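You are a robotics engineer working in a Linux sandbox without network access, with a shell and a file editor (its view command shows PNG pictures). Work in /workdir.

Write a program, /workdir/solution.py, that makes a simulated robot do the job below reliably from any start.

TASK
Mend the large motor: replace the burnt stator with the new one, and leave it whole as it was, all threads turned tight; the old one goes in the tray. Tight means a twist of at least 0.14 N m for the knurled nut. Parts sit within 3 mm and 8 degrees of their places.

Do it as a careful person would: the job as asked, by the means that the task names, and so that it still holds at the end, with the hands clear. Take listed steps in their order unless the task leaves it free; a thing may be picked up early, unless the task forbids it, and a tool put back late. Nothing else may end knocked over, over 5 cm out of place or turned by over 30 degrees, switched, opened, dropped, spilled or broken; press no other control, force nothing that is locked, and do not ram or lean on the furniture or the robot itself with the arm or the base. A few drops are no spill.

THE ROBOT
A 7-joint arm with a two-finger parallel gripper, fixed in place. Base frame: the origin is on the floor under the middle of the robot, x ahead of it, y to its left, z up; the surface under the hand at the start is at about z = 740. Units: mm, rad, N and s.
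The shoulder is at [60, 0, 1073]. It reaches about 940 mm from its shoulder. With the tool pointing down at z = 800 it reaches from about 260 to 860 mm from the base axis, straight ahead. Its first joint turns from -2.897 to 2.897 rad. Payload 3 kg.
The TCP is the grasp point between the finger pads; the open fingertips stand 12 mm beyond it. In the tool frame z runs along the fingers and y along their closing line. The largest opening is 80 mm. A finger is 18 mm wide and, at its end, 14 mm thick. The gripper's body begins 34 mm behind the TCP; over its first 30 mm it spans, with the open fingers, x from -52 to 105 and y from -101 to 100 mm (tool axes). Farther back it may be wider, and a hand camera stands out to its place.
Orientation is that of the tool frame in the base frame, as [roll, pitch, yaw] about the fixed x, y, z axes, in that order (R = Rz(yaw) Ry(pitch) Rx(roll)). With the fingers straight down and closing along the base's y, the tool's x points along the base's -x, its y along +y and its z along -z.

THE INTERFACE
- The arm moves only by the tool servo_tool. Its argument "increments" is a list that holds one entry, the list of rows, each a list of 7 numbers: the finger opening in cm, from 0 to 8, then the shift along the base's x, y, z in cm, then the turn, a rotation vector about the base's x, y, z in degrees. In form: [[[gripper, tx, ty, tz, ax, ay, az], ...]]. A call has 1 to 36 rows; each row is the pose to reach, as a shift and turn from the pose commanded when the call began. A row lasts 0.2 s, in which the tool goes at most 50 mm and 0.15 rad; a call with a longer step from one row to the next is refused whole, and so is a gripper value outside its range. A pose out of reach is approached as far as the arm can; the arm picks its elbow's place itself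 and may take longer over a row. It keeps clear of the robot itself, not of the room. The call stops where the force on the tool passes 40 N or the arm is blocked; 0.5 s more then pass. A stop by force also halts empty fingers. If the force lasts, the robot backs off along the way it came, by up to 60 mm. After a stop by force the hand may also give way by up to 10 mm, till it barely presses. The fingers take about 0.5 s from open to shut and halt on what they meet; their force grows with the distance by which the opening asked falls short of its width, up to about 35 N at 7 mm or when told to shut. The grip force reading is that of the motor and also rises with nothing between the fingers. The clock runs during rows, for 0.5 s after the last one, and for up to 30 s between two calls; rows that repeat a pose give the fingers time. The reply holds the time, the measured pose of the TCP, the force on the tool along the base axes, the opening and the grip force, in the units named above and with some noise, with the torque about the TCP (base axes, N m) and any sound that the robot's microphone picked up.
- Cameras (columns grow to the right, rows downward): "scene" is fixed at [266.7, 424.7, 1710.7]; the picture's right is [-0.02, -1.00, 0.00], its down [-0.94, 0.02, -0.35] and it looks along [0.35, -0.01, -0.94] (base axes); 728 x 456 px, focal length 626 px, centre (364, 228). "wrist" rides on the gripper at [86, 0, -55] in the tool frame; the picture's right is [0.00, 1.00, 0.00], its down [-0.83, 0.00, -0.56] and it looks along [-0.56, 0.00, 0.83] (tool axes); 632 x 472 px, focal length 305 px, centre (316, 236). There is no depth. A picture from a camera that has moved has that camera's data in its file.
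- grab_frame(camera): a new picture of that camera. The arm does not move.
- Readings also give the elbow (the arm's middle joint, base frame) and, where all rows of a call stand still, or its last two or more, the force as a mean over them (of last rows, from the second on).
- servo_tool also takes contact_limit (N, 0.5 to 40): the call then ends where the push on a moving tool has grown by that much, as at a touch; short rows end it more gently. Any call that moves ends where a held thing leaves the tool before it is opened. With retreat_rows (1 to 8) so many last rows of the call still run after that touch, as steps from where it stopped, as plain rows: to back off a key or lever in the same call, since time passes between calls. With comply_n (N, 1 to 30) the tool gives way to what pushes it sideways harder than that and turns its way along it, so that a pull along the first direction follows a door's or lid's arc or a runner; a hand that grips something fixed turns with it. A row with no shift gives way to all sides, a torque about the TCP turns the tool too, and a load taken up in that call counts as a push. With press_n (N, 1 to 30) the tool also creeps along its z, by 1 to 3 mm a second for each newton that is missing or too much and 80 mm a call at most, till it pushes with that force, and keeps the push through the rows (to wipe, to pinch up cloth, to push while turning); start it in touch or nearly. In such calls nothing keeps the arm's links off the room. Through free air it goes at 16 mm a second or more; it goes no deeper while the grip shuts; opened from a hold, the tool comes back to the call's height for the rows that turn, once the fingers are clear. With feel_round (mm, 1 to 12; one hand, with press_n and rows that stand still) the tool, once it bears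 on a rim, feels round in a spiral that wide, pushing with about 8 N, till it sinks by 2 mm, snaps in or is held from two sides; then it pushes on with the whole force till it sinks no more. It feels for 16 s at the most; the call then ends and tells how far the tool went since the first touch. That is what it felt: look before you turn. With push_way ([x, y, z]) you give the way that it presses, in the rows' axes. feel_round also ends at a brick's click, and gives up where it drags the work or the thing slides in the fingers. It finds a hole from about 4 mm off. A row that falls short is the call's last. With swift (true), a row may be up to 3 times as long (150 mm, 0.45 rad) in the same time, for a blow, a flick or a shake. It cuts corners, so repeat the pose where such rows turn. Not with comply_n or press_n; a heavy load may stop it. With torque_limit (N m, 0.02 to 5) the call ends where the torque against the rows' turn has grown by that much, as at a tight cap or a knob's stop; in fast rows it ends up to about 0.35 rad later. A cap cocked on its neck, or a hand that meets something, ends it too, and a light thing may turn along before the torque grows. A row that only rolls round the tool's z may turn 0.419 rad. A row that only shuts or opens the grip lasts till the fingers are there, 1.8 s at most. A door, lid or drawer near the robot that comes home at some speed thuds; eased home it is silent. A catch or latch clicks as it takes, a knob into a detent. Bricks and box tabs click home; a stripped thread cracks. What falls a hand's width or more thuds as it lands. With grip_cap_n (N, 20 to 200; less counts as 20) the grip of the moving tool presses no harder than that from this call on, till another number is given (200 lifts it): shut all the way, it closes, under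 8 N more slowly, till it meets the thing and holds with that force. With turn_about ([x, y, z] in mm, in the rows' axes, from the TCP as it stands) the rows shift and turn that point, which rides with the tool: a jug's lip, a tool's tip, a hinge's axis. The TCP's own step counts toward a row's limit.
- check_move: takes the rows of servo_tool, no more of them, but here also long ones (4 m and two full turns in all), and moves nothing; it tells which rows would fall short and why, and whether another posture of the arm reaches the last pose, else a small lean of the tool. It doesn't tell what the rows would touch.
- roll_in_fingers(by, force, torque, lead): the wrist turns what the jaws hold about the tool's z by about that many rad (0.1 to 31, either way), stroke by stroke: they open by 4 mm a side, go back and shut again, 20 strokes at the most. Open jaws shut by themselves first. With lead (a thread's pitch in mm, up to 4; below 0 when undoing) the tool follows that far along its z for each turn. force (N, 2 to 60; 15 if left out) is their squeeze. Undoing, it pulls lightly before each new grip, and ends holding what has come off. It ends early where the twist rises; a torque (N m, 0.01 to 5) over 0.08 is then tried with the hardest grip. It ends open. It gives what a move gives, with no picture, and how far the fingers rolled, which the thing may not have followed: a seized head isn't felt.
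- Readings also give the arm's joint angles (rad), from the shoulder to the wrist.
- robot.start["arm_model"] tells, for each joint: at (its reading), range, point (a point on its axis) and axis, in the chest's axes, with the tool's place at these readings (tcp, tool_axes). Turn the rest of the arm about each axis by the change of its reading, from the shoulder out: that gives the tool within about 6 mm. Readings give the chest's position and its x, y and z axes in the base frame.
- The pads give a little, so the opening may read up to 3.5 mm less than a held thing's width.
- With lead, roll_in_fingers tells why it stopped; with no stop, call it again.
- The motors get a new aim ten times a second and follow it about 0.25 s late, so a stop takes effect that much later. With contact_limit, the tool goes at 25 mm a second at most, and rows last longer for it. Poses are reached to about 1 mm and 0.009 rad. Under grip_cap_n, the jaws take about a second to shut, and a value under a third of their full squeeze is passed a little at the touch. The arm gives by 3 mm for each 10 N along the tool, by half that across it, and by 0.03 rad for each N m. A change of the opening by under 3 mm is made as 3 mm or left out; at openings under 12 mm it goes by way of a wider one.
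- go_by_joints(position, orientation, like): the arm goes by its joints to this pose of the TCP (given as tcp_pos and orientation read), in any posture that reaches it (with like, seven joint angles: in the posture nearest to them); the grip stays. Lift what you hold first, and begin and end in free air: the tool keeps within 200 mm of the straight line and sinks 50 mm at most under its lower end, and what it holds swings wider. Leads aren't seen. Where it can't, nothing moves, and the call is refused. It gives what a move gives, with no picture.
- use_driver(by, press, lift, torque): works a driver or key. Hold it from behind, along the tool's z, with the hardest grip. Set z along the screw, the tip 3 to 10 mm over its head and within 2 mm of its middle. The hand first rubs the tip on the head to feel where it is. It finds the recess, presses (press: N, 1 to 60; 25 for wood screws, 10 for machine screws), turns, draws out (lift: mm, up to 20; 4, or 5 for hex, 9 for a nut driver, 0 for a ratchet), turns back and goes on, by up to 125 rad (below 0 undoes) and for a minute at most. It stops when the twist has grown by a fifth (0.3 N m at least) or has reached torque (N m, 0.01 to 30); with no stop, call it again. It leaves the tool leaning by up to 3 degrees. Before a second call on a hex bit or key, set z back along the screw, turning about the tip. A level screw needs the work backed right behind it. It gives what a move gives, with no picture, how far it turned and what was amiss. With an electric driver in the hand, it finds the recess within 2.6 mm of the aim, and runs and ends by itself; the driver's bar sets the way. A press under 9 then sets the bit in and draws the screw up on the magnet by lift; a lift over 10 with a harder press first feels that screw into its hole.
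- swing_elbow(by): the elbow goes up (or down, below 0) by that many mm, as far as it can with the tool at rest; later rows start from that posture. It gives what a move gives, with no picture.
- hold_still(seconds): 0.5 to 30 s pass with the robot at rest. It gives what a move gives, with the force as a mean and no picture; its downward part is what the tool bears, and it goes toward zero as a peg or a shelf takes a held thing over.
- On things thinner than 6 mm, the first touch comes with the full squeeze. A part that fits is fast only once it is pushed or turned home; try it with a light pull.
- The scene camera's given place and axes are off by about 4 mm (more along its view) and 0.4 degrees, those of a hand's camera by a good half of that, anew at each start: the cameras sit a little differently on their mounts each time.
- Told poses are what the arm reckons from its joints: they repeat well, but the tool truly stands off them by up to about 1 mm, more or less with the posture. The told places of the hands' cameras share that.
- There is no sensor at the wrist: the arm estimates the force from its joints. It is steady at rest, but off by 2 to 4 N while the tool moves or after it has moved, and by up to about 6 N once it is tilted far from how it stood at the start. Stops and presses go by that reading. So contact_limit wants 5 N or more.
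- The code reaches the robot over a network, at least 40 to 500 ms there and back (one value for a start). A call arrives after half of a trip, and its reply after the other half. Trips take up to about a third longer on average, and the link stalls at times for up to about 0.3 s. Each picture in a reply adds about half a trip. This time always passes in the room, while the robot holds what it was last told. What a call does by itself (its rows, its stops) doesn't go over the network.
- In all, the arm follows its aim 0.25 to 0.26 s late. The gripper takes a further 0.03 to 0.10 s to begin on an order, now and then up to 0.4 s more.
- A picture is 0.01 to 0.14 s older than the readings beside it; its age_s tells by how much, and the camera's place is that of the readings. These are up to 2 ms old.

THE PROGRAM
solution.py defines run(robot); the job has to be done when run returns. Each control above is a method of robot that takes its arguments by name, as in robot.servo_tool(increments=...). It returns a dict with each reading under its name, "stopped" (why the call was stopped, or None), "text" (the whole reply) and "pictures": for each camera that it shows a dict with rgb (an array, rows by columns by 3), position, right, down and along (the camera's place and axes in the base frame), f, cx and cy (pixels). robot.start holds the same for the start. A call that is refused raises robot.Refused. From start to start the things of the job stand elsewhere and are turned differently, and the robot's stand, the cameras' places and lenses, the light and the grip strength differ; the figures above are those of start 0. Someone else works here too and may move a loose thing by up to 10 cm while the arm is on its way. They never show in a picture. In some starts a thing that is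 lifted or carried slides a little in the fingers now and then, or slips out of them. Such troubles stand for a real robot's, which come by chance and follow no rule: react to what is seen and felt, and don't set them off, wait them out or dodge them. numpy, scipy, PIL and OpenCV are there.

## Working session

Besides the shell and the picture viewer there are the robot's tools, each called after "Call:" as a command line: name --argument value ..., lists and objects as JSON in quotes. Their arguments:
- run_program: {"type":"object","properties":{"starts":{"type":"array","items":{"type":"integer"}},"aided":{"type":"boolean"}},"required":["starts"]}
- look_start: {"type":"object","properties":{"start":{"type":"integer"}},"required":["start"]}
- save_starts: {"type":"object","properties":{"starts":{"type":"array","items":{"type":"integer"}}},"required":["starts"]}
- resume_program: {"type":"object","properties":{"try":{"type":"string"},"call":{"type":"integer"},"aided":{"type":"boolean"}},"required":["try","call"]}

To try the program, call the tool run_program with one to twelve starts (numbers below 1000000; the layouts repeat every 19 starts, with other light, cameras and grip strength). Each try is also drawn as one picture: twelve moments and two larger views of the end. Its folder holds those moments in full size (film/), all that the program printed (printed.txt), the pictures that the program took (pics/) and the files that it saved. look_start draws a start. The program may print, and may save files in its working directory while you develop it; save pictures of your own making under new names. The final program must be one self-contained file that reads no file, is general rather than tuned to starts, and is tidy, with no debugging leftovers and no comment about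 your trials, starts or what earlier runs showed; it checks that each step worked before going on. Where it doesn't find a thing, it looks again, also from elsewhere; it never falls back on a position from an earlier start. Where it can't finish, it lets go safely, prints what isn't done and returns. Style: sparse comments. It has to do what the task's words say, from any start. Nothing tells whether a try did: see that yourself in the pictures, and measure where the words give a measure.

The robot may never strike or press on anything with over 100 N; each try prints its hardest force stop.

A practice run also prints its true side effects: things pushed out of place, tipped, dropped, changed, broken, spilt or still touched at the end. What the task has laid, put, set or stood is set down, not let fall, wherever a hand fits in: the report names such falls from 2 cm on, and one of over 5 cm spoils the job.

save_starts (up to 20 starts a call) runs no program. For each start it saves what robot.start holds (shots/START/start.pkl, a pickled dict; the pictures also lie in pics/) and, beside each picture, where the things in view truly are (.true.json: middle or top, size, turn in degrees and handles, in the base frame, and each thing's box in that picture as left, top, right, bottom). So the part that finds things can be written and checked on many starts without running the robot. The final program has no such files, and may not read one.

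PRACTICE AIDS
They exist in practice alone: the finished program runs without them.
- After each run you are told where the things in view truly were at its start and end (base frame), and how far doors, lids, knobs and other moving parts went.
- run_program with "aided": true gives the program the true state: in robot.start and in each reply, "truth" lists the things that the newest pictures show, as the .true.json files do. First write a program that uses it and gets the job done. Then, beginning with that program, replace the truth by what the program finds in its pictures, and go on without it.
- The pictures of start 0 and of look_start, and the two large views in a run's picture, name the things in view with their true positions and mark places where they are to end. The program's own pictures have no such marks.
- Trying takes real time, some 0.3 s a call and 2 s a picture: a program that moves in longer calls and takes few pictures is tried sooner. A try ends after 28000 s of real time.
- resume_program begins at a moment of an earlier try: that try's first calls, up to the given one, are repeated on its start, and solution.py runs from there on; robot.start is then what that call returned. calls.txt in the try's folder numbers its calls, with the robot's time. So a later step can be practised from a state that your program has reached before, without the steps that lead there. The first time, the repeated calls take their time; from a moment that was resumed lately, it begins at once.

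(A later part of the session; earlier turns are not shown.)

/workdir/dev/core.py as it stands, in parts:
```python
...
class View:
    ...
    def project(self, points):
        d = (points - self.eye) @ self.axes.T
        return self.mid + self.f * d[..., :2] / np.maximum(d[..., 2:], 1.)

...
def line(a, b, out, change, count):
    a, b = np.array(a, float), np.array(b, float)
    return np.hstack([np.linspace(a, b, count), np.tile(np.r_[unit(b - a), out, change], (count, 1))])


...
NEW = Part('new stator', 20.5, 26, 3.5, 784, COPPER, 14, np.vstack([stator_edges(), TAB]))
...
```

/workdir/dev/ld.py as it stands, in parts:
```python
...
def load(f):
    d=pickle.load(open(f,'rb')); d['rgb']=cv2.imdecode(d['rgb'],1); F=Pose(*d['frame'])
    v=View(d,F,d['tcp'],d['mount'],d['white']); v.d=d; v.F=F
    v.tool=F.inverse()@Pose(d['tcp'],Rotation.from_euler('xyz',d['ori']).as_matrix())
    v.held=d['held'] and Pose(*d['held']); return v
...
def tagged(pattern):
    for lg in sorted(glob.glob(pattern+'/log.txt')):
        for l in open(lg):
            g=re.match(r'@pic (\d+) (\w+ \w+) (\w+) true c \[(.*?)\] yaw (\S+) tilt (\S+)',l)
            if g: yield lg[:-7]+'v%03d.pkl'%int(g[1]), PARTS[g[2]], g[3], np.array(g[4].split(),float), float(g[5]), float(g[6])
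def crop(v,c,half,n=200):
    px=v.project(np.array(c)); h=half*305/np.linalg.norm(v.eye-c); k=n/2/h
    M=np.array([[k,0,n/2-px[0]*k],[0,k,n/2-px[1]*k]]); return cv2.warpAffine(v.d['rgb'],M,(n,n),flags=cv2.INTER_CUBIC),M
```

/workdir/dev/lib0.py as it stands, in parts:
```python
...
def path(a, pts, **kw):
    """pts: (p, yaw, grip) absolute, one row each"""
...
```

```bash
cd /workdir; sed -n 421,1000p dev/core_b.py
```

```text
        if on_shaft(pose) and part is NUT:
            self.unscrew(pose)
            return
        hold, self.askew = self.plan_grip(part, pose)
        if on_shaft(pose):
            pose = seated(part) if abs(pose.at[2] - part.seat) < 1.5 else pose
            self.travel((pose @ hold).at_height(max(SHAFT_TOP, pose.at[2]) + 18), opening)
        else:
            hover = grip_pose(pose, hold, self.askew) @ HOVER
            self.travel(hover.at_height(TRAVEL), opening)
            if self.crowding(hover @ HOVER.inverse()) <= 0:
                arm.go(hover)
            else:
                self.reach_for(part, hover)
            pose = self.refine(part, pose)
        self.reach_for(part, grip_pose(pose, hold, self.askew))
        arm.grip(0)
        if not arm.holds(part):
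            del self.place[part]
            raise Mishap(f'the {part.name} is not in the fingers')
        self.lift(part, hold)

    def reach_for(self, part, tool):
        self.arm.probe(tool, step=5)
        if np.linalg.norm(self.arm.tool.at - tool.at) > 3:
            self.bad_yaws.append(yaw_of(tool))
            raise Mishap(f'the hand did not get to the {part.name}')

    def refine(self, part, pose):
        """A last look before gripping."""
        view = self.look()
        spread = (1.5, 1.5, .3, .015, .015, .03) if part in STATORS else (2, 2, .01, 1e-4, 1e-4, 1e-4)
        seen, agreement = part.fit(view, pose, spread)
        if agreement < .55 or part.shows(view, seen) < .4:
            raise Mishap(f'the {part.name} is no longer there')
        return seen

    def lift(self, part, hold):
        arm = self.arm
        self.carried, self.held = part, hold.inverse()
        top = arm.aim.at_height(carry_height(part))
        if not on_shaft(arm.aim):
            arm.go(top, step=25)
        elif arm.probe(top, step=5, force=15):
            raise Mishap(f'the {part.name} did not come off the shaft')
        self.check_grip(part)

    def check_grip(self, part):
        if not self.arm.holds(part):
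            raise Mishap(f'the {part.name} has left the fingers')

    def carry(self, part, goal):
        """Bring the held part over its goal; returns the picture from there."""
        self.travel((goal @ self.held.inverse()).at_height(carry_height(part)), height=carry_height(part))
        self.check_grip(part)
        return self.look()

    def carry_to_shaft(self, part, goal):
        """Returns the hand's pose at the goal, once the part is seen not to have slid in the fingers."""
        view, tool = self.carry(part, goal), self.arm.tool
        shift = find_slide(view, part, tool, self.held)
        if np.hypot(*shift.at[:2]) > 2 or abs(shift.at[2]) > 3 or max(shift.tilt(), abs(shift.heading())) > .07:
            raise Mishap(f'the {part.name} has slid in the fingers')
        return goal @ self.held.inverse()

    def release(self, part, gap=16):
        arm = self.arm
        self.check_grip(part)
        self.place[part] = arm.tool @ self.held
        arm.grip(2 * part.radius + gap)
        self.carried = None
        arm.go(arm.aim.at_height(TRAVEL), step=25)

    def set_down(self, part, goal, gap=16):
        arm, tool = self.arm, goal @ self.held.inverse()
        arm.go(tool.lifted(25), step=25)
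        if not arm.probe(tool.lifted(-9)) or arm.tool.at[2] > tool.at[2] + 14:
            raise Mishap(f'the {part.name} did not come to rest where it should')
        self.release(part, gap)

    def park(self, part):
        grid = floor_grid()
        for _ in range(4):
            spot = self.free_spot(part)
            goal = Pose(spot + part.height * UP, seated(part).axes)
            view = self.carry(part, goal)
            offset = grid - spot
            below = (np.linalg.norm(offset, axis=2) < part.radius + 22) & (offset @ self.arm.tool.axes[:, 0] > -8)
            blocked = view.read(view.clutter(), grid) & below
            if blocked.sum() < 6:
                self.set_down(part, goal)
                return
            self.clutter |= cv2.dilate(blocked, np.ones((15, 15), np.uint8))
        raise Mishap(f'there is no room for the {part.name}')

    def scrap(self, part):
        for outlook in (None, *OUTLOOKS):
            if self.tray is None and outlook:
                self.travel(self.arm.drawn_in(outlook))
                self.tray = find_tray(self.look())
            if self.tray is None:
                continue
            options = [Pose(self.tray.place((x, y, part.height)), about_z(yaw - np.pi / 2))
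                       for x in (-6, 0, 6) for y in (-6, 0, 6) for yaw in np.radians(range(-120, 121, 10))]
            tool = min((option @ self.held.inverse() for option in options),
                       key=lambda t: self.crowding(t) + 10 * self.arm.overreach(t) + 4 * abs(yaw_of(t))
                       + np.hypot(*(t.at - self.tray.at)[:2]))
            goal = tool @ self.held
            before, self.tray = self.tray, find_tray(self.carry(part, goal))
            if self.tray is not None and np.linalg.norm(self.tray.at - before.at) < 6:
                self.set_down(part, goal, gap=8)
                return
        raise Mishap('the tray was not found')

    def slide_on(self, part):
        arm = self.arm
        home = self.carry_to_shaft(part, seated(part))
        arm.probe(home.lifted(-4), step=4)
        for width in (2, 2, 3, 4):
            if arm.tool.at[2] > home.at[2] + 1.5 and arm.holds(part):
                arm.feel_down(width)
        if abs(arm.tool.at[2] - home.at[2]) > 4.5:
            raise Mishap(f'the {part.name} did not go down to its seat')
        self.release(part)
        self.check_seated(part)

    def check_seated(self, part):
        pose = self.check_shaft(part)
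        if pose is None or abs(pose.at[2] - part.seat) > 2:
            raise Mishap(f'the {part.name} is not on its seat')
        self.place[part] = seated(part)

    # ---- fallen parts

    def quarter_turn(self, part, pad, first, last):
        """Grip leaning one way and set down leaning the other; the part settles by the rest."""
        arm = self.arm
        arm.grip(2 * part.radius + 7)
        arm.go(leaning(pad, first))
        arm.grip(0)
        self.check_grip(part)
        for lean in (first, last):
            arm.go(leaning(pad.at_height(TABLE + 40), lean))
        arm.probe(leaning(pad.at_height(TABLE + 4), last), step=2)
        self.check_grip(part)

    # ---- the nut

    def stroke(self, way, swing=.36, regrip=True, **limits):
        """Turn the nut a third of a turn, up (+1) or down (-1) its thread. Returns how far the hand turned."""
        arm, z = self.arm, self.arm.aim.at[2]
        first, last = hand(0, 0, z, -way * STROKE / 2), hand(0, 0, z + way * LEAD, way * STROKE / 2)
        if regrip:
            back = [arm.aim] * 2 + between(arm.aim, first, 40, .36) + [first]
            if arm.send([(p, 2 * NUT.radius + 10) for p in back] + [(first, 0)] * 3):
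                raise Mishap('the hand was stopped at the nut')
        if not arm.holds(NUT):
            raise Mishap('the nut is not in the fingers')
        arm.send([(p, 0) for p in between(first, last, 40, swing) + [last]], **limits)
        return way * (yaw_of(arm.tool) - yaw_of(first))

    def straddle_nut(self, pose, way):
        tool = hand(0, 0, pose.at[2] + NUT.grip, -way * STROKE / 2)
        self.travel(tool.at_height(TRAVEL), 2 * NUT.radius + 10)
        if self.arm.probe(tool, step=5):
            raise Mishap('the fingers met something on the way to the nut')

    def comes_off(self):
        """A light pull tells whether the thread still holds."""
        arm, rest = self.arm, self.arm.aim
        before = arm.tool.at[2]
        arm.send([(rest.lifted(dz), 0) for dz in (1.5, 3, 3)])
        if arm.tool.at[2] - before > 1.8:
            return True
        arm.send([(rest, 0)] * 2)
        return False

    def unscrew(self, pose):
        arm, self.askew = self.arm, False
        self.straddle_nut(pose, +1)
        for _ in range(30):
            self.stroke(+1)
            if arm.aim.at[2] - NUT.grip - NUT.height > SHAFT_TOP - 5 and self.comes_off():
                self.lift(NUT, Pose(NUT.grip * UP, FINGERS_DOWN))
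                return
        raise Mishap('the nut does not come off')

    def screw_on(self, part):
        arm = self.arm
        home = self.carry_to_shaft(NUT, hand(0, 0, NUT.seat + NUT.grip, STROKE / 2) @ self.held)
        arm.probe(home.lifted(3), step=2)
        if arm.tool.at[2] - home.at[2] > 9.2:
            arm.feel_down(2)
        arm.send([(hand(0, 0, arm.tool.at[2] - 1, STROKE / 2), 0)] * 2)
        self.stroke(-1, regrip=False)
        if self.comes_off():
            raise Mishap('the thread did not take')
        self.release(NUT)
        tight = False
        for _ in range(4):
            pose = self.check_shaft(NUT)
            if pose is None:
                raise Mishap('the nut is not on the shaft')
            if tight and pose.at[2] < NUT.seat + .6:
                return
            tight = self.run_down(pose)
        raise Mishap('the nut did not come tight on its seat')

    def run_down(self, pose):
        """Turn briskly till near the seat, then slowly; tight is when three strokes in a row soon meet the twist."""
        self.straddle_nut(pose, -1)
        for _ in range(int((pose.at[2] - NUT.seat) / LEAD) - 1):
            self.stroke(-1)
        stalls = 0
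        for twist in (.4,) * 4 + (.3,) * 3 + (.25,) * 4:
            stalls = stalls + 1 if self.stroke(-1, swing=.08, torque_limit=twist) < .6 else 0
            if stalls == 3:
                break
        self.arm.grip(2 * NUT.radius + 16)
        self.arm.go(self.arm.aim.at_height(TRAVEL), step=25)
        return stalls == 3

    # ---- sequence

    def persist(self, action, *args):
        self.bad_yaws = []
        for _ in range(8):
            try:
                return action(*args)
            except Mishap as mishap:
                print(f'Trying again: {mishap}.')
                self.back_off()
        raise GiveUp('a step kept going wrong')

    def back_off(self):
        """Rise gently; the fingers open unless they hold a part that comes along freely."""
        arm = self.arm
        arm.aim = arm.tool
        top = arm.aim.at_height(max(arm.aim.at[2], carry_height(BELL)))
        self.askew = True
        if self.carried and arm.holds(self.carried) and not arm.probe(top, step=5, force=15):
            return
        if self.carried:
            self.place[self.carried], self.carried = Pose(arm.tool.at), None
        arm.grip(min(arm.reading['grip_width'] + 10, 80))
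        arm.probe(top, step=5, force=20)

    def take_off(self, part, deliver):
        if not self.carried:
            self.pick(part)
        deliver(part)

    def put_on(self, part, deliver):
        """A part that sits askew in the fingers is set down and taken afresh."""
        if not self.carried:
            self.pick(part)
        if self.askew:
            self.park(part)
            self.pick(part)
        deliver(part)

    def let_go(self):
        self.back_off()
        if self.carried:
            self.persist(self.take_off, self.carried, self.park)
        self.arm.go(self.arm.aim.at_height(OVERVIEW.at[2]), 80)

    def steps(self):
        yield 'find the motor', self.find_motor
        yield 'measure the motor', self.calibrate
        yield 'look over the bench', self.survey
        for part in (NUT, BEARING, BELL, SLEEVE):
            yield f'take off the {part.name}', self.take_off, part, self.park
        yield 'put the burnt stator in the tray', self.take_off, BURNT, self.scrap
        for part in (NEW, SLEEVE, BELL, BEARING):
            yield f'fit the {part.name}', self.put_on, part, self.slide_on
        yield 'screw the nut on tight', self.put_on, NUT, self.screw_on
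        yield 'take the hand clear', self.travel, OVERVIEW, 80


def run(robot):
    job = Job(robot)
    steps = list(job.steps())
    for index, (_, *action) in enumerate(steps):
        try:
            job.persist(*action)
        except (GiveUp, robot.Refused) as reason:
            print(f'Stopped, as {reason}. Not done:', '; '.join(step[0] for step in steps[index:]))
            with suppress(GiveUp, Mishap, robot.Refused):
                job.let_go()
            return
    print('The motor is mended.')
```

```bash
cd /workdir; echo ------; cat dev/wrap.py; echo ------; cat dev/ld.py; echo -----; cat dev/build.sh dev/lg.sh dev/sm.sh; ls dev runs
```

```text
------


# ================= development logging
import pickle, time, traceback
np.set_printoptions(precision=2, suppress=True, linewidth=220)
LOG = open('log.txt', 'w', buffering=1)
def L(*a): print(*a, file=LOG)
class Spy:
    def __init__(s, robot): s.r = robot; s.start = robot.start; s.Refused = robot.Refused; s.job = None; s.n = 0; s.pic = 0; s.truth = {}; s.note(robot.start)
    def note(s, o):
        for t in o.get('truth') or []: s.truth[t['name']] = t
    def __getattr__(s, name):
        def call(**kw):
            o = getattr(s.r, name)(**kw); s.n += 1; s.note(o); j = s.job; F = j.arm.frame.inverse()
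            if name == 'grab_frame':
                s.pic += 1; cam = kw['camera']; d = dict(o['pictures'][cam]); d.update(tcp=j.arm.reading['tcp_pos'], ori=j.arm.reading['orientation'], frame=(j.arm.frame.at, j.arm.frame.axes), mount=j.mount, white=j.white, truth=o.get('truth'), w=j.arm.reading['grip_width'], held=j.held and (j.held.at, j.held.axes))
                d['rgb'] = cv2.imencode('.png', d['rgb'])[1]
                pickle.dump(d, open(f'v{s.pic:03d}.pkl', 'wb')); L(f'{s.n} pic v{s.pic:03d} {cam}')
            elif 'tcp_pos' in o:
                T = F @ Pose(o['tcp_pos'], Rotation.from_euler('xyz', o['orientation']).as_matrix())
                extra = {k: v for k, v in o.items() if k not in KNOWN and not k.startswith('stopped')}
                L(s.n, o['clock'], name[:5], {k[:5]: v for k, v in kw.items() if k != 'increments'} or '', T.at.round(1), 'yaw %.1f tilt %.1f' % (np.degrees(yaw_of(T)), np.degrees(T.tilt())), 'F', (np.array(o['ft_force']) @ j.arm.frame.axes).round(1), 'Tz', o['torque'][2], 'w', o['grip_width'], 'elb %.0f' % F.place(o['elbow'])[0], (o['stopped'] or '')[:110], extra or '')
            else: L(s.n, name, o['text'])
            return o
        return call
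KNOWN = {'stopped', 'text', 'clock', 'tcp_pos', 'orientation', 'ft_force', 'mean force', 'torque', 'grip_width', 'grasp_force', 'joint angles', 'elbow', 'chest position', 'chest axes', 'truth', 'pictures', "joints allow a turn about the tool's z of", 'stops so far'}
SPY = None
def true_of(part):
    t = SPY.truth.get(part.name)
    if not t: return ''
    F = SPY.job.arm.frame
    return 'true c', F.inverse().place(t['centre']).round(1), 'yaw', round(np.degrees(wrap(np.radians(t['yaw']) - F.heading()))), 'tilt', t['tilt']
def desc(p): return p and (p.at.round(2), 'hd %.1f tilt %.1f' % (np.degrees(p.heading()), np.degrees(p.tilt())))
_fit = Part.fit
def _pfit(self, view, pose, spread, *a):
    p, ag = _fit(self, view, pose, spread, *a)
    L('    fit', self.name, *desc(p), 'moved', (p.at - pose.at).round(1), 'agree %.2f shows %.2f' % (ag, self.shows(view, p)), *true_of(self)); return p, ag
Part.fit = _pfit
def spy_on(name):
    f = getattr(Job, name)
    def g(self, *a, **k):
        L('>>', name, *[x.name if isinstance(x, Part) else desc(x) if isinstance(x, Pose) else '' for x in a])
        try: r = f(self, *a, **k)
        except Mishap as m: L('!!', name, m); raise
        if name == 'stroke': L('    turned %.3f' % r, *true_of(NUT))
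        if name == 'calibrate': L('    mount', np.degrees(self.mount[:3]), self.mount[3:], 'motor', self.arm.frame.at, np.degrees(self.arm.frame.heading()), *true_of(NUT))
        if name == 'survey': L('    mat', self.mat_corner, 'tray', desc(self.tray), 'new', desc(self.place.get(NEW)), *true_of(NEW))
        if name == 'plan_grip': L('    plan', 'roughly', r[1], 'tool yaw %.0f' % np.degrees(yaw_of(grip_pose(a[1], *r))), 'crowd %.0f' % self.crowding(grip_pose(a[1], *r)))
        if name == 'back_off': L('    after', *[(p.name[:8], *true_of(p)[1:]) for p in (NUT, BEARING, BELL, SLEEVE, NEW, BURNT)])
        return r
    setattr(Job, name, g)
for _n in 'find_motor calibrate survey locate pick plan_grip park scrap slide_on screw_on unscrew stroke carry_to_shaft check_seated back_off'.split(): spy_on(_n)
_slide = find_slide
def find_slide(*a):
    r = _slide(*a); L('    slide', a[1].name, *desc(r)); return r
_run, _init = run, Job.__init__
def _jinit(self, robot): _init(self, robot); robot.job = self
Job.__init__ = _jinit
def run(robot):
    global SPY
    SPY = Spy(robot)
    try: _run(SPY)
    except Exception: L(traceback.format_exc()); print(traceback.format_exc()[-600:])
    print('clock', SPY.job.arm.reading['clock'])
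def restore(robot, folder, pic):
    global SPY
    SPY = Spy(robot); d = pickle.load(open(f'/workdir/runs/{folder}/v{pic:03d}.pkl', 'rb'))
    if 'wrist' not in (robot.start.get('pictures') or {}): SPY.start = dict(robot.start, pictures=robot.grab_frame(camera='wrist')['pictures'])
    j = Job(SPY); j.arm.reframe(Pose(*d['frame'])); j.mount, j.white = d['mount'], d['white']
    return j
def guarded(f):
    def run(robot):
        try: f(robot)
        except Exception: L(traceback.format_exc()); print(traceback.format_exc()[-600:])
    return run
------
import sys,pickle,re,glob; sys.path.insert(0,'/workdir/dev')
from core import *
np.set_printoptions(precision=2,suppress=True,linewidth=200)
PARTS={p.name:p for p in (NUT,BEARING,BELL,SLEEVE,NEW,BURNT)}
def load(f):
    d=pickle.load(open(f,'rb')); d['rgb']=cv2.imdecode(d['rgb'],1); F=Pose(*d['frame'])
    v=View(d,F,d['tcp'],d['mount'],d['white']); v.d=d; v.F=F
    v.tool=F.inverse()@Pose(d['tcp'],Rotation.from_euler('xyz',d['ori']).as_matrix())
    v.held=d['held'] and Pose(*d['held']); return v
def pics(pattern,marker):
    for lg in sorted(glob.glob(pattern+'/log.txt')):
        L=open(lg).read().split('\n')
        for i,l in enumerate(L):
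            if l.startswith(marker):
                for t in L[i+1:i+8]:
                    g=re.search(r'pic (v\d+)',t)
                    if g: yield lg[:-7]+g[1]+'.pkl', l; break
def tagged(pattern):
    for lg in sorted(glob.glob(pattern+'/log.txt')):
        for l in open(lg):
            g=re.match(r'@pic (\d+) (\w+ \w+) (\w+) true c \[(.*?)\] yaw (\S+) tilt (\S+)',l)
            if g: yield lg[:-7]+'v%03d.pkl'%int(g[1]), PARTS[g[2]], g[3], np.array(g[4].split(),float), float(g[5]), float(g[6])
def crop(v,c,half,n=200):
    px=v.project(np.array(c)); h=half*305/np.linalg.norm(v.eye-c); k=n/2/h
    M=np.array([[k,0,n/2-px[0]*k],[0,k,n/2-px[1]*k]]); return cv2.warpAffine(v.d['rgb'],M,(n,n),flags=cv2.INTER_CUBIC),M
-----
#!/bin/bash
# build.sh [dev]
cd /workdir; cat dev/core_a.py dev/core_b.py > dev/core.py; cp dev/core.py solution.py
[ "$1" = dev ] && cat dev/wrap.py $2 >> solution.py
python3 -c "import ast;ast.parse(open('/workdir/solution.py').read())"
#!/bin/bash
sed 's/np.float64//g; s/array//g; s/  */ /g; s/\[ /[/g; s/ \]/]/g; s/the force on the tool changed by as much as was asked.*/TOUCH/; s/; the commanded pose[^{]*//; s/stopped in //' "$1"
#!/bin/bash
# summary of runs: mishaps, stops, worst elbow
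for d in "$@"; do echo "== $d $(tail -n 2 $d/printed.txt | tr '\n' ' ' | cut -c1-200) maxelb $(grep -o 'elb [-0-9]*' $d/log.txt | sort -k2 -n | tail -1)"; dev/lg.sh $d/log.txt | grep '^!!\|Error\|row [0-9]*: [^T]\|ound\b\|heard' | grep -v "torque grew\|out of reach, appro.*row 1'\|>> " | cut -c1-230 | head -${N:-12}; done
dev:
build.sh
cal.pkl
cal.py
core.py
core_a.py
core_b.py
crop.py
dv.py
e1.py
e2.py
e3.py
e4.py
e5.py
e6.py
geo.py
ld.py
lg.sh
lib0.py
mont.py
old_a.py
old_b.py
sm.sh
t1.py
t2.py
t3.py
t4.py
t5.py
vis.py
wrap.py

runs:
002_start0
003_start0
004_start0
005_start0
006_start0
007_start0
008_start0
009_start0
010_start0
011_start0
012_start1
012_start13
012_start16
012_start4
012_start5
012_start6
012_start9
013_start0
013_start13
013_start2
013_start3
013_start6
013_start9
014_start0
014_start6
015_start0
016_start0
017_start1
017_start2
017_start3
017_start4
017_start5
017_start7
017_start8
017_start9
018_start10
018_start11
018_start12
018_start13
018_start14
018_start15
018_start16
018_start17
018_start18
018_start4
018_start6
018_start9
019_start16
019_start4
019_start8
020_start6
021_start6
022_start6
023_start6
```

```bash
cd /workdir; cat dev/e5.py; echo -------; cat dev/e6.py
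```

```text
MID = {NUT: 6, BELL: 17, SLEEVE: 6, BEARING: 4.5, NEW: 10, BURNT: 10}
def centre(j, part): return j.arm.frame.inverse().place(SPY.truth[part.name]['centre'])
def shots(j, part, tag):
    a = j.arm; a.go(a.aim.at_height(TRAVEL), step=15); c = centre(j, part)
    for dx, dy, z, yaw in ((0, -25, 875, 0), (30, -60, 850, 0), (0, 0, 860, 1.2), (0, 0, 860, -1.0), (0, 0, 860, 2.4)):
        a.go(hand(c[0] + dx, c[1] + dy, z, yaw)); j.look(); L('@pic', SPY.pic, part.name, tag, *true_of(part))
def tumble_test(j, part, spot, yaw, leans):
    a = j.arm; pad = hand(*spot, 0, yaw); ahead = pad.axes[:, 0] * np.sign(leans[0])
    j.pick(part)
    tool = Pose(pad.at, pad.axes); goal = (tool @ j.held); goal = goal.at_height(TABLE + part.height)
    j.carry(part, goal); a.go((goal @ j.held.inverse()).lifted(20)); a.probe((goal @ j.held.inverse()).lifted(-6))
    up = part.height - MID[part]
    def q(p, h):
        j.quarter_turn(part, p.at_height(TABLE + max(h, 11)), *leans); L('@q', part.name, 'pad', (a.tool @ PAD).at, 'w', a.reading['grip_width'], *true_of(part))
    def off():
        a.grip(2 * part.radius + 12); L('@open', *true_of(part)); a.go(leaning((a.tool @ PAD).upright() @ Pose(axes=FINGERS_DOWN)).lifted(3)); j.carried = None
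    q(pad, up); pad = Pose(pad.at + ahead * (part.radius * .17 - max(11 - up, 0)), pad.axes); q(pad, part.radius); off()
    shots(j, part, 'inverted')
    for h, tag in ((MID[part], 'side'), (part.radius, 'upright')):
        c = centre(j, part); pad = hand(c[0], c[1], TABLE + max(h, 7), yaw)
        if part in STATORS: pad = hand(*(c[:2] + (7 * ahead[:2] * -1 if tag == 'side' else 0)), TABLE + h, yaw)
        j.travel(leaning(pad).lifted(40), 2 * part.radius + 14); a.probe(leaning(pad)); a.grip(0); L('@grip', a.reading['grip_width'], *true_of(part))
        q(pad, h); off(); shots(j, part, tag)
    j.place[part] = Pose(centre(j, part))
    j.pick(part); j.park(part)

@guarded
def run(robot):
    j = restore(robot, '018_start6', 17); a = j.arm
    j.travel(OVERVIEW); a.tuck_elbow()
    for p, xy in ((NUT, (-20, -100)), (BEARING, (-32, -157)), (BELL, (-92, -112)), (SLEEVE, (37, -114))): j.place[p] = Pose((*xy, 750))
    j.place[BURNT] = Pose((140, 0, 760)); j.survey()
    for part, leans in ((BELL, LEANS), (NUT, LEANS), (SLEEVE, LEANS[::-1]), (BEARING, LEANS[::-1])):
        try: tumble_test(j, part, (-200, -200), 1.3, leans)
        except Mishap as m: L('!!', m); a.aim = a.tool; a.grip(70); j.carried = None; a.go(a.aim.lifted(80)); a.go(hand(-200, -200, 870)); 
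-------

MID = {NUT: 6, BELL: 17, SLEEVE: 6, BEARING: 4.5, NEW: 10, BURNT: 10}
def centre(j, part): return j.arm.frame.inverse().place(SPY.truth[part.name]['centre'])
def shots(j, part, tag):
    a = j.arm; a.go(a.aim.at_height(TRAVEL), step=15); c = centre(j, part)
    for dx, dy, z, yaw in ((0, -25, 875, 0), (30, -60, 850, 0), (0, 0, 860, 1.2), (0, 0, 860, -1.0), (0, 0, 860, 2.4)):
        a.go(hand(c[0] + dx, c[1] + dy, z, yaw)); j.look(); L('@pic', SPY.pic, part.name, tag, *true_of(part))

def stator_test(j, part, spot, yaw):
    a = j.arm; pad = hand(*spot, 0, yaw); X = pad.axes[:, 0]
    j.pick(part); j.park(part); j.pick(part); L('@held', desc(j.held))
    goal = (pad @ j.held).at_height(TABLE + part.height)
    j.carry(part, goal); a.go((goal @ j.held.inverse()).lifted(20)); a.probe((goal @ j.held.inverse()).lifted(-6))
    def q(p, h, leans):
        j.quarter_turn(part, p.at_height(TABLE + max(h, 11)), *leans); L('@q', part.name, 'pad', (a.tool @ PAD).at, 'w', a.reading['grip_width'], *true_of(part))
    def off():
        a.grip(2 * part.radius + 14); L('@open', *true_of(part)); a.go(leaning((a.tool @ PAD).upright() @ Pose(axes=FINGERS_DOWN)).lifted(3)); j.carried = None
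    def on(p, h):
        j.travel(leaning(p.at_height(TABLE + h)).lifted(40), 2 * part.radius + 14); a.probe(leaning(p.at_height(TABLE + h))); a.grip(0); L('@grip', a.reading['grip_width'], *true_of(part))
    pad.at -= 2 * X
    q(pad, 14, LEANS[::-1]); q(pad, 20.5, LEANS[::-1]); off(); shots(j, part, 'inverted')
    pad.at[:2] = (centre(j, part) + 7 * X)[:2]
    on(pad, 10); q(pad, 10, LEANS); pad.at += 3.5 * X; q(pad, 20.5, LEANS); off(); shots(j, part, 'upright')
    pad.at[:2] = (centre(j, part) - 9 * X)[:2]
    on(pad, 14); q(pad, 14, LEANS[::-1]); off(); a.go(a.aim.at_height(TRAVEL), step=15)
    shots(j, part, 'side')

@guarded
def run(robot):
    j = restore(robot, '018_start6', 17); a = j.arm
    j.travel(OVERVIEW); a.tuck_elbow()
    for p, xy in ((NUT, (-20, -100)), (BEARING, (-32, -157)), (BELL, (-92, -112)), (SLEEVE, (37, -114))): j.place[p] = Pose((*xy, 750))
    j.place[BURNT] = Pose((140, 0, 760)); j.survey()
    for part, spot in ((NEW, (-230, -170)), (BURNT, (-180, -260))):
        try: stator_test(j, part, spot, 1.3)
        except Mishap as m: L('!!', m); a.aim = a.tool; a.grip(70); j.carried = None; a.go(a.aim.lifted(80)); a.go(hand(-200, -200, 870))
    j.travel(OVERVIEW); j.look()
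```

```bash
cd /workdir; cat > dev/m1.py <<'EOF'
import sys; sys.path.insert(0,'dev')
from ld import *
rows=[];cur=[]
items=list(tagged('runs/022_*'))+list(tagged('runs/023_*'))
for f,p,tag,c,yaw,tilt in items:
    print(f[-18:],p.name,tag,c,yaw,tilt)
for k in range(0,len(items),5):
    row=[]
    for f,p,tag,c,yaw,tilt in items[k:k+5][:3]:
        v=load(f); im,_=crop(v,c,42,130); row.append(im)
    cur.append(np.hstack(row))
    if len(cur)==3: rows.append(np.hstack(cur)); cur=[]
cv2.imwrite('/tmp/m.png',np.vstack(rows)[...,::-1])
EOF
python3 dev/m1.py | awk 'NR%5==1'
```

```text
22_start6/v005.pkl motor bell inverted [-193.6 -197.2  757. ] 96.0 180.0
22_start6/v010.pkl motor bell side [-186.5 -197.2  765. ] 75.0 90.0
22_start6/v015.pkl motor bell upright [-192.2 -195.8  757. ] 64.0 0.0
22_start6/v026.pkl knurled nut inverted [-201.4 -199.3  747. ] 119.0 180.0
22_start6/v031.pkl knurled nut side [-202.1 -198.6  754. ] 74.0 90.0
22_start6/v036.pkl knurled nut upright [-200.7 -197.2  747. ] 29.0 0.0
22_start6/v047.pkl spacer sleeve inverted [-195.  -201.5  746. ] 53.0 180.0
22_start6/v052.pkl spacer sleeve side [-190.8 -201.5  748. ] 75.0 90.0
22_start6/v057.pkl spacer sleeve upright [-188.7 -200.8  746. ] 97.0 0.0
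22_start6/v068.pkl ball bearing inverted [-197.2 -200.7  744. ] 99.0 180.0
22_start6/v073.pkl ball bearing side [-192.9 -200.8  750. ] 75.0 90.0
22_start6/v078.pkl ball bearing upright [-190.1 -200.8  744. ] 52.0 0.0
23_start6/v008.pkl new stator inverted [-236.  -170.3  753. ] 91.0 180.0
23_start6/v013.pkl new stator upright [-221.2 -178.1  752. ] 31.0 10.0
23_start6/v018.pkl new stator side [-229.7 -190.8  762. ] 74.0 90.0
```

View /tmp/m.png

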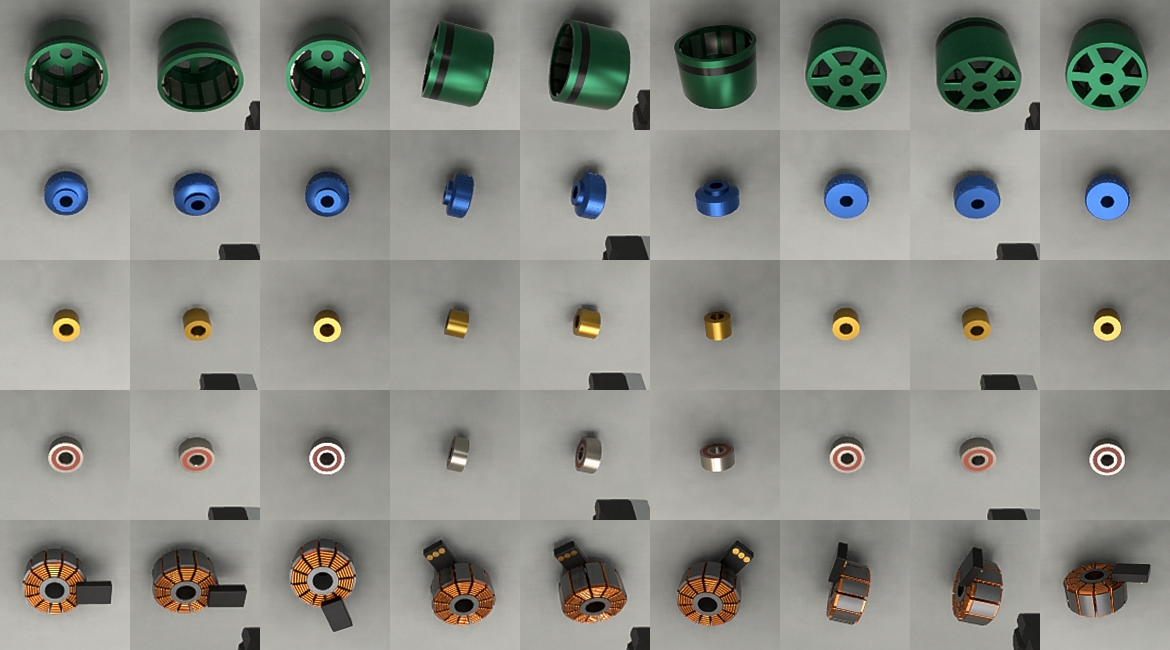

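```bash
cd /workdir; cat > dev/m2.py <<'EOF'
import sys; sys.path.insert(0,'dev')
from ld import *
items=list(tagged('runs/022_*'))+list(tagged('runs/023_*'))
def rect(v,c,z,half,n=380):
    g=np.linspace(-half,half,n); x,y=np.meshgrid(g,-g); P=np.stack([x+c[0],y+c[1],np.full_like(x,z)],-1)
    im=cv2.remap(v.d['rgb'],v.project(P).astype(np.float32),None,cv2.INTER_CUBIC)
    im=np.uint8(255*(im/255.)**.7)
    for r in range(-int(half)//5*5,int(half),5):
        k=int((r+half)/(2*half)*n); cv2.line(im,(k,n//2-3),(k,n//2+3),(255,0,0),1); cv2.line(im,(n//2-3,k),(n//2+3,k),(255,0,0),1)
    return im
out=[]
for name,tag,z,half,idx in (('knurled nut','inverted',755,20,0),('motor bell','inverted',774.2,30,0),('new stator','inverted',760,40,0)):
    f,p,t,c,yaw,tilt=[i for i in items if i[1].name==name and i[2]==tag][idx]
    v=load(f)
    if p is NEW: c=c+[7*.96,7*-.27,0]; c=np.array([-243.,-170.3,0])
    out.append(rect(v,c,z,half))
cv2.imwrite('/tmp/m.png',np.hstack(out)[...,::-1])
EOF
python3 dev/m2.py
```

```text
(no output)
```

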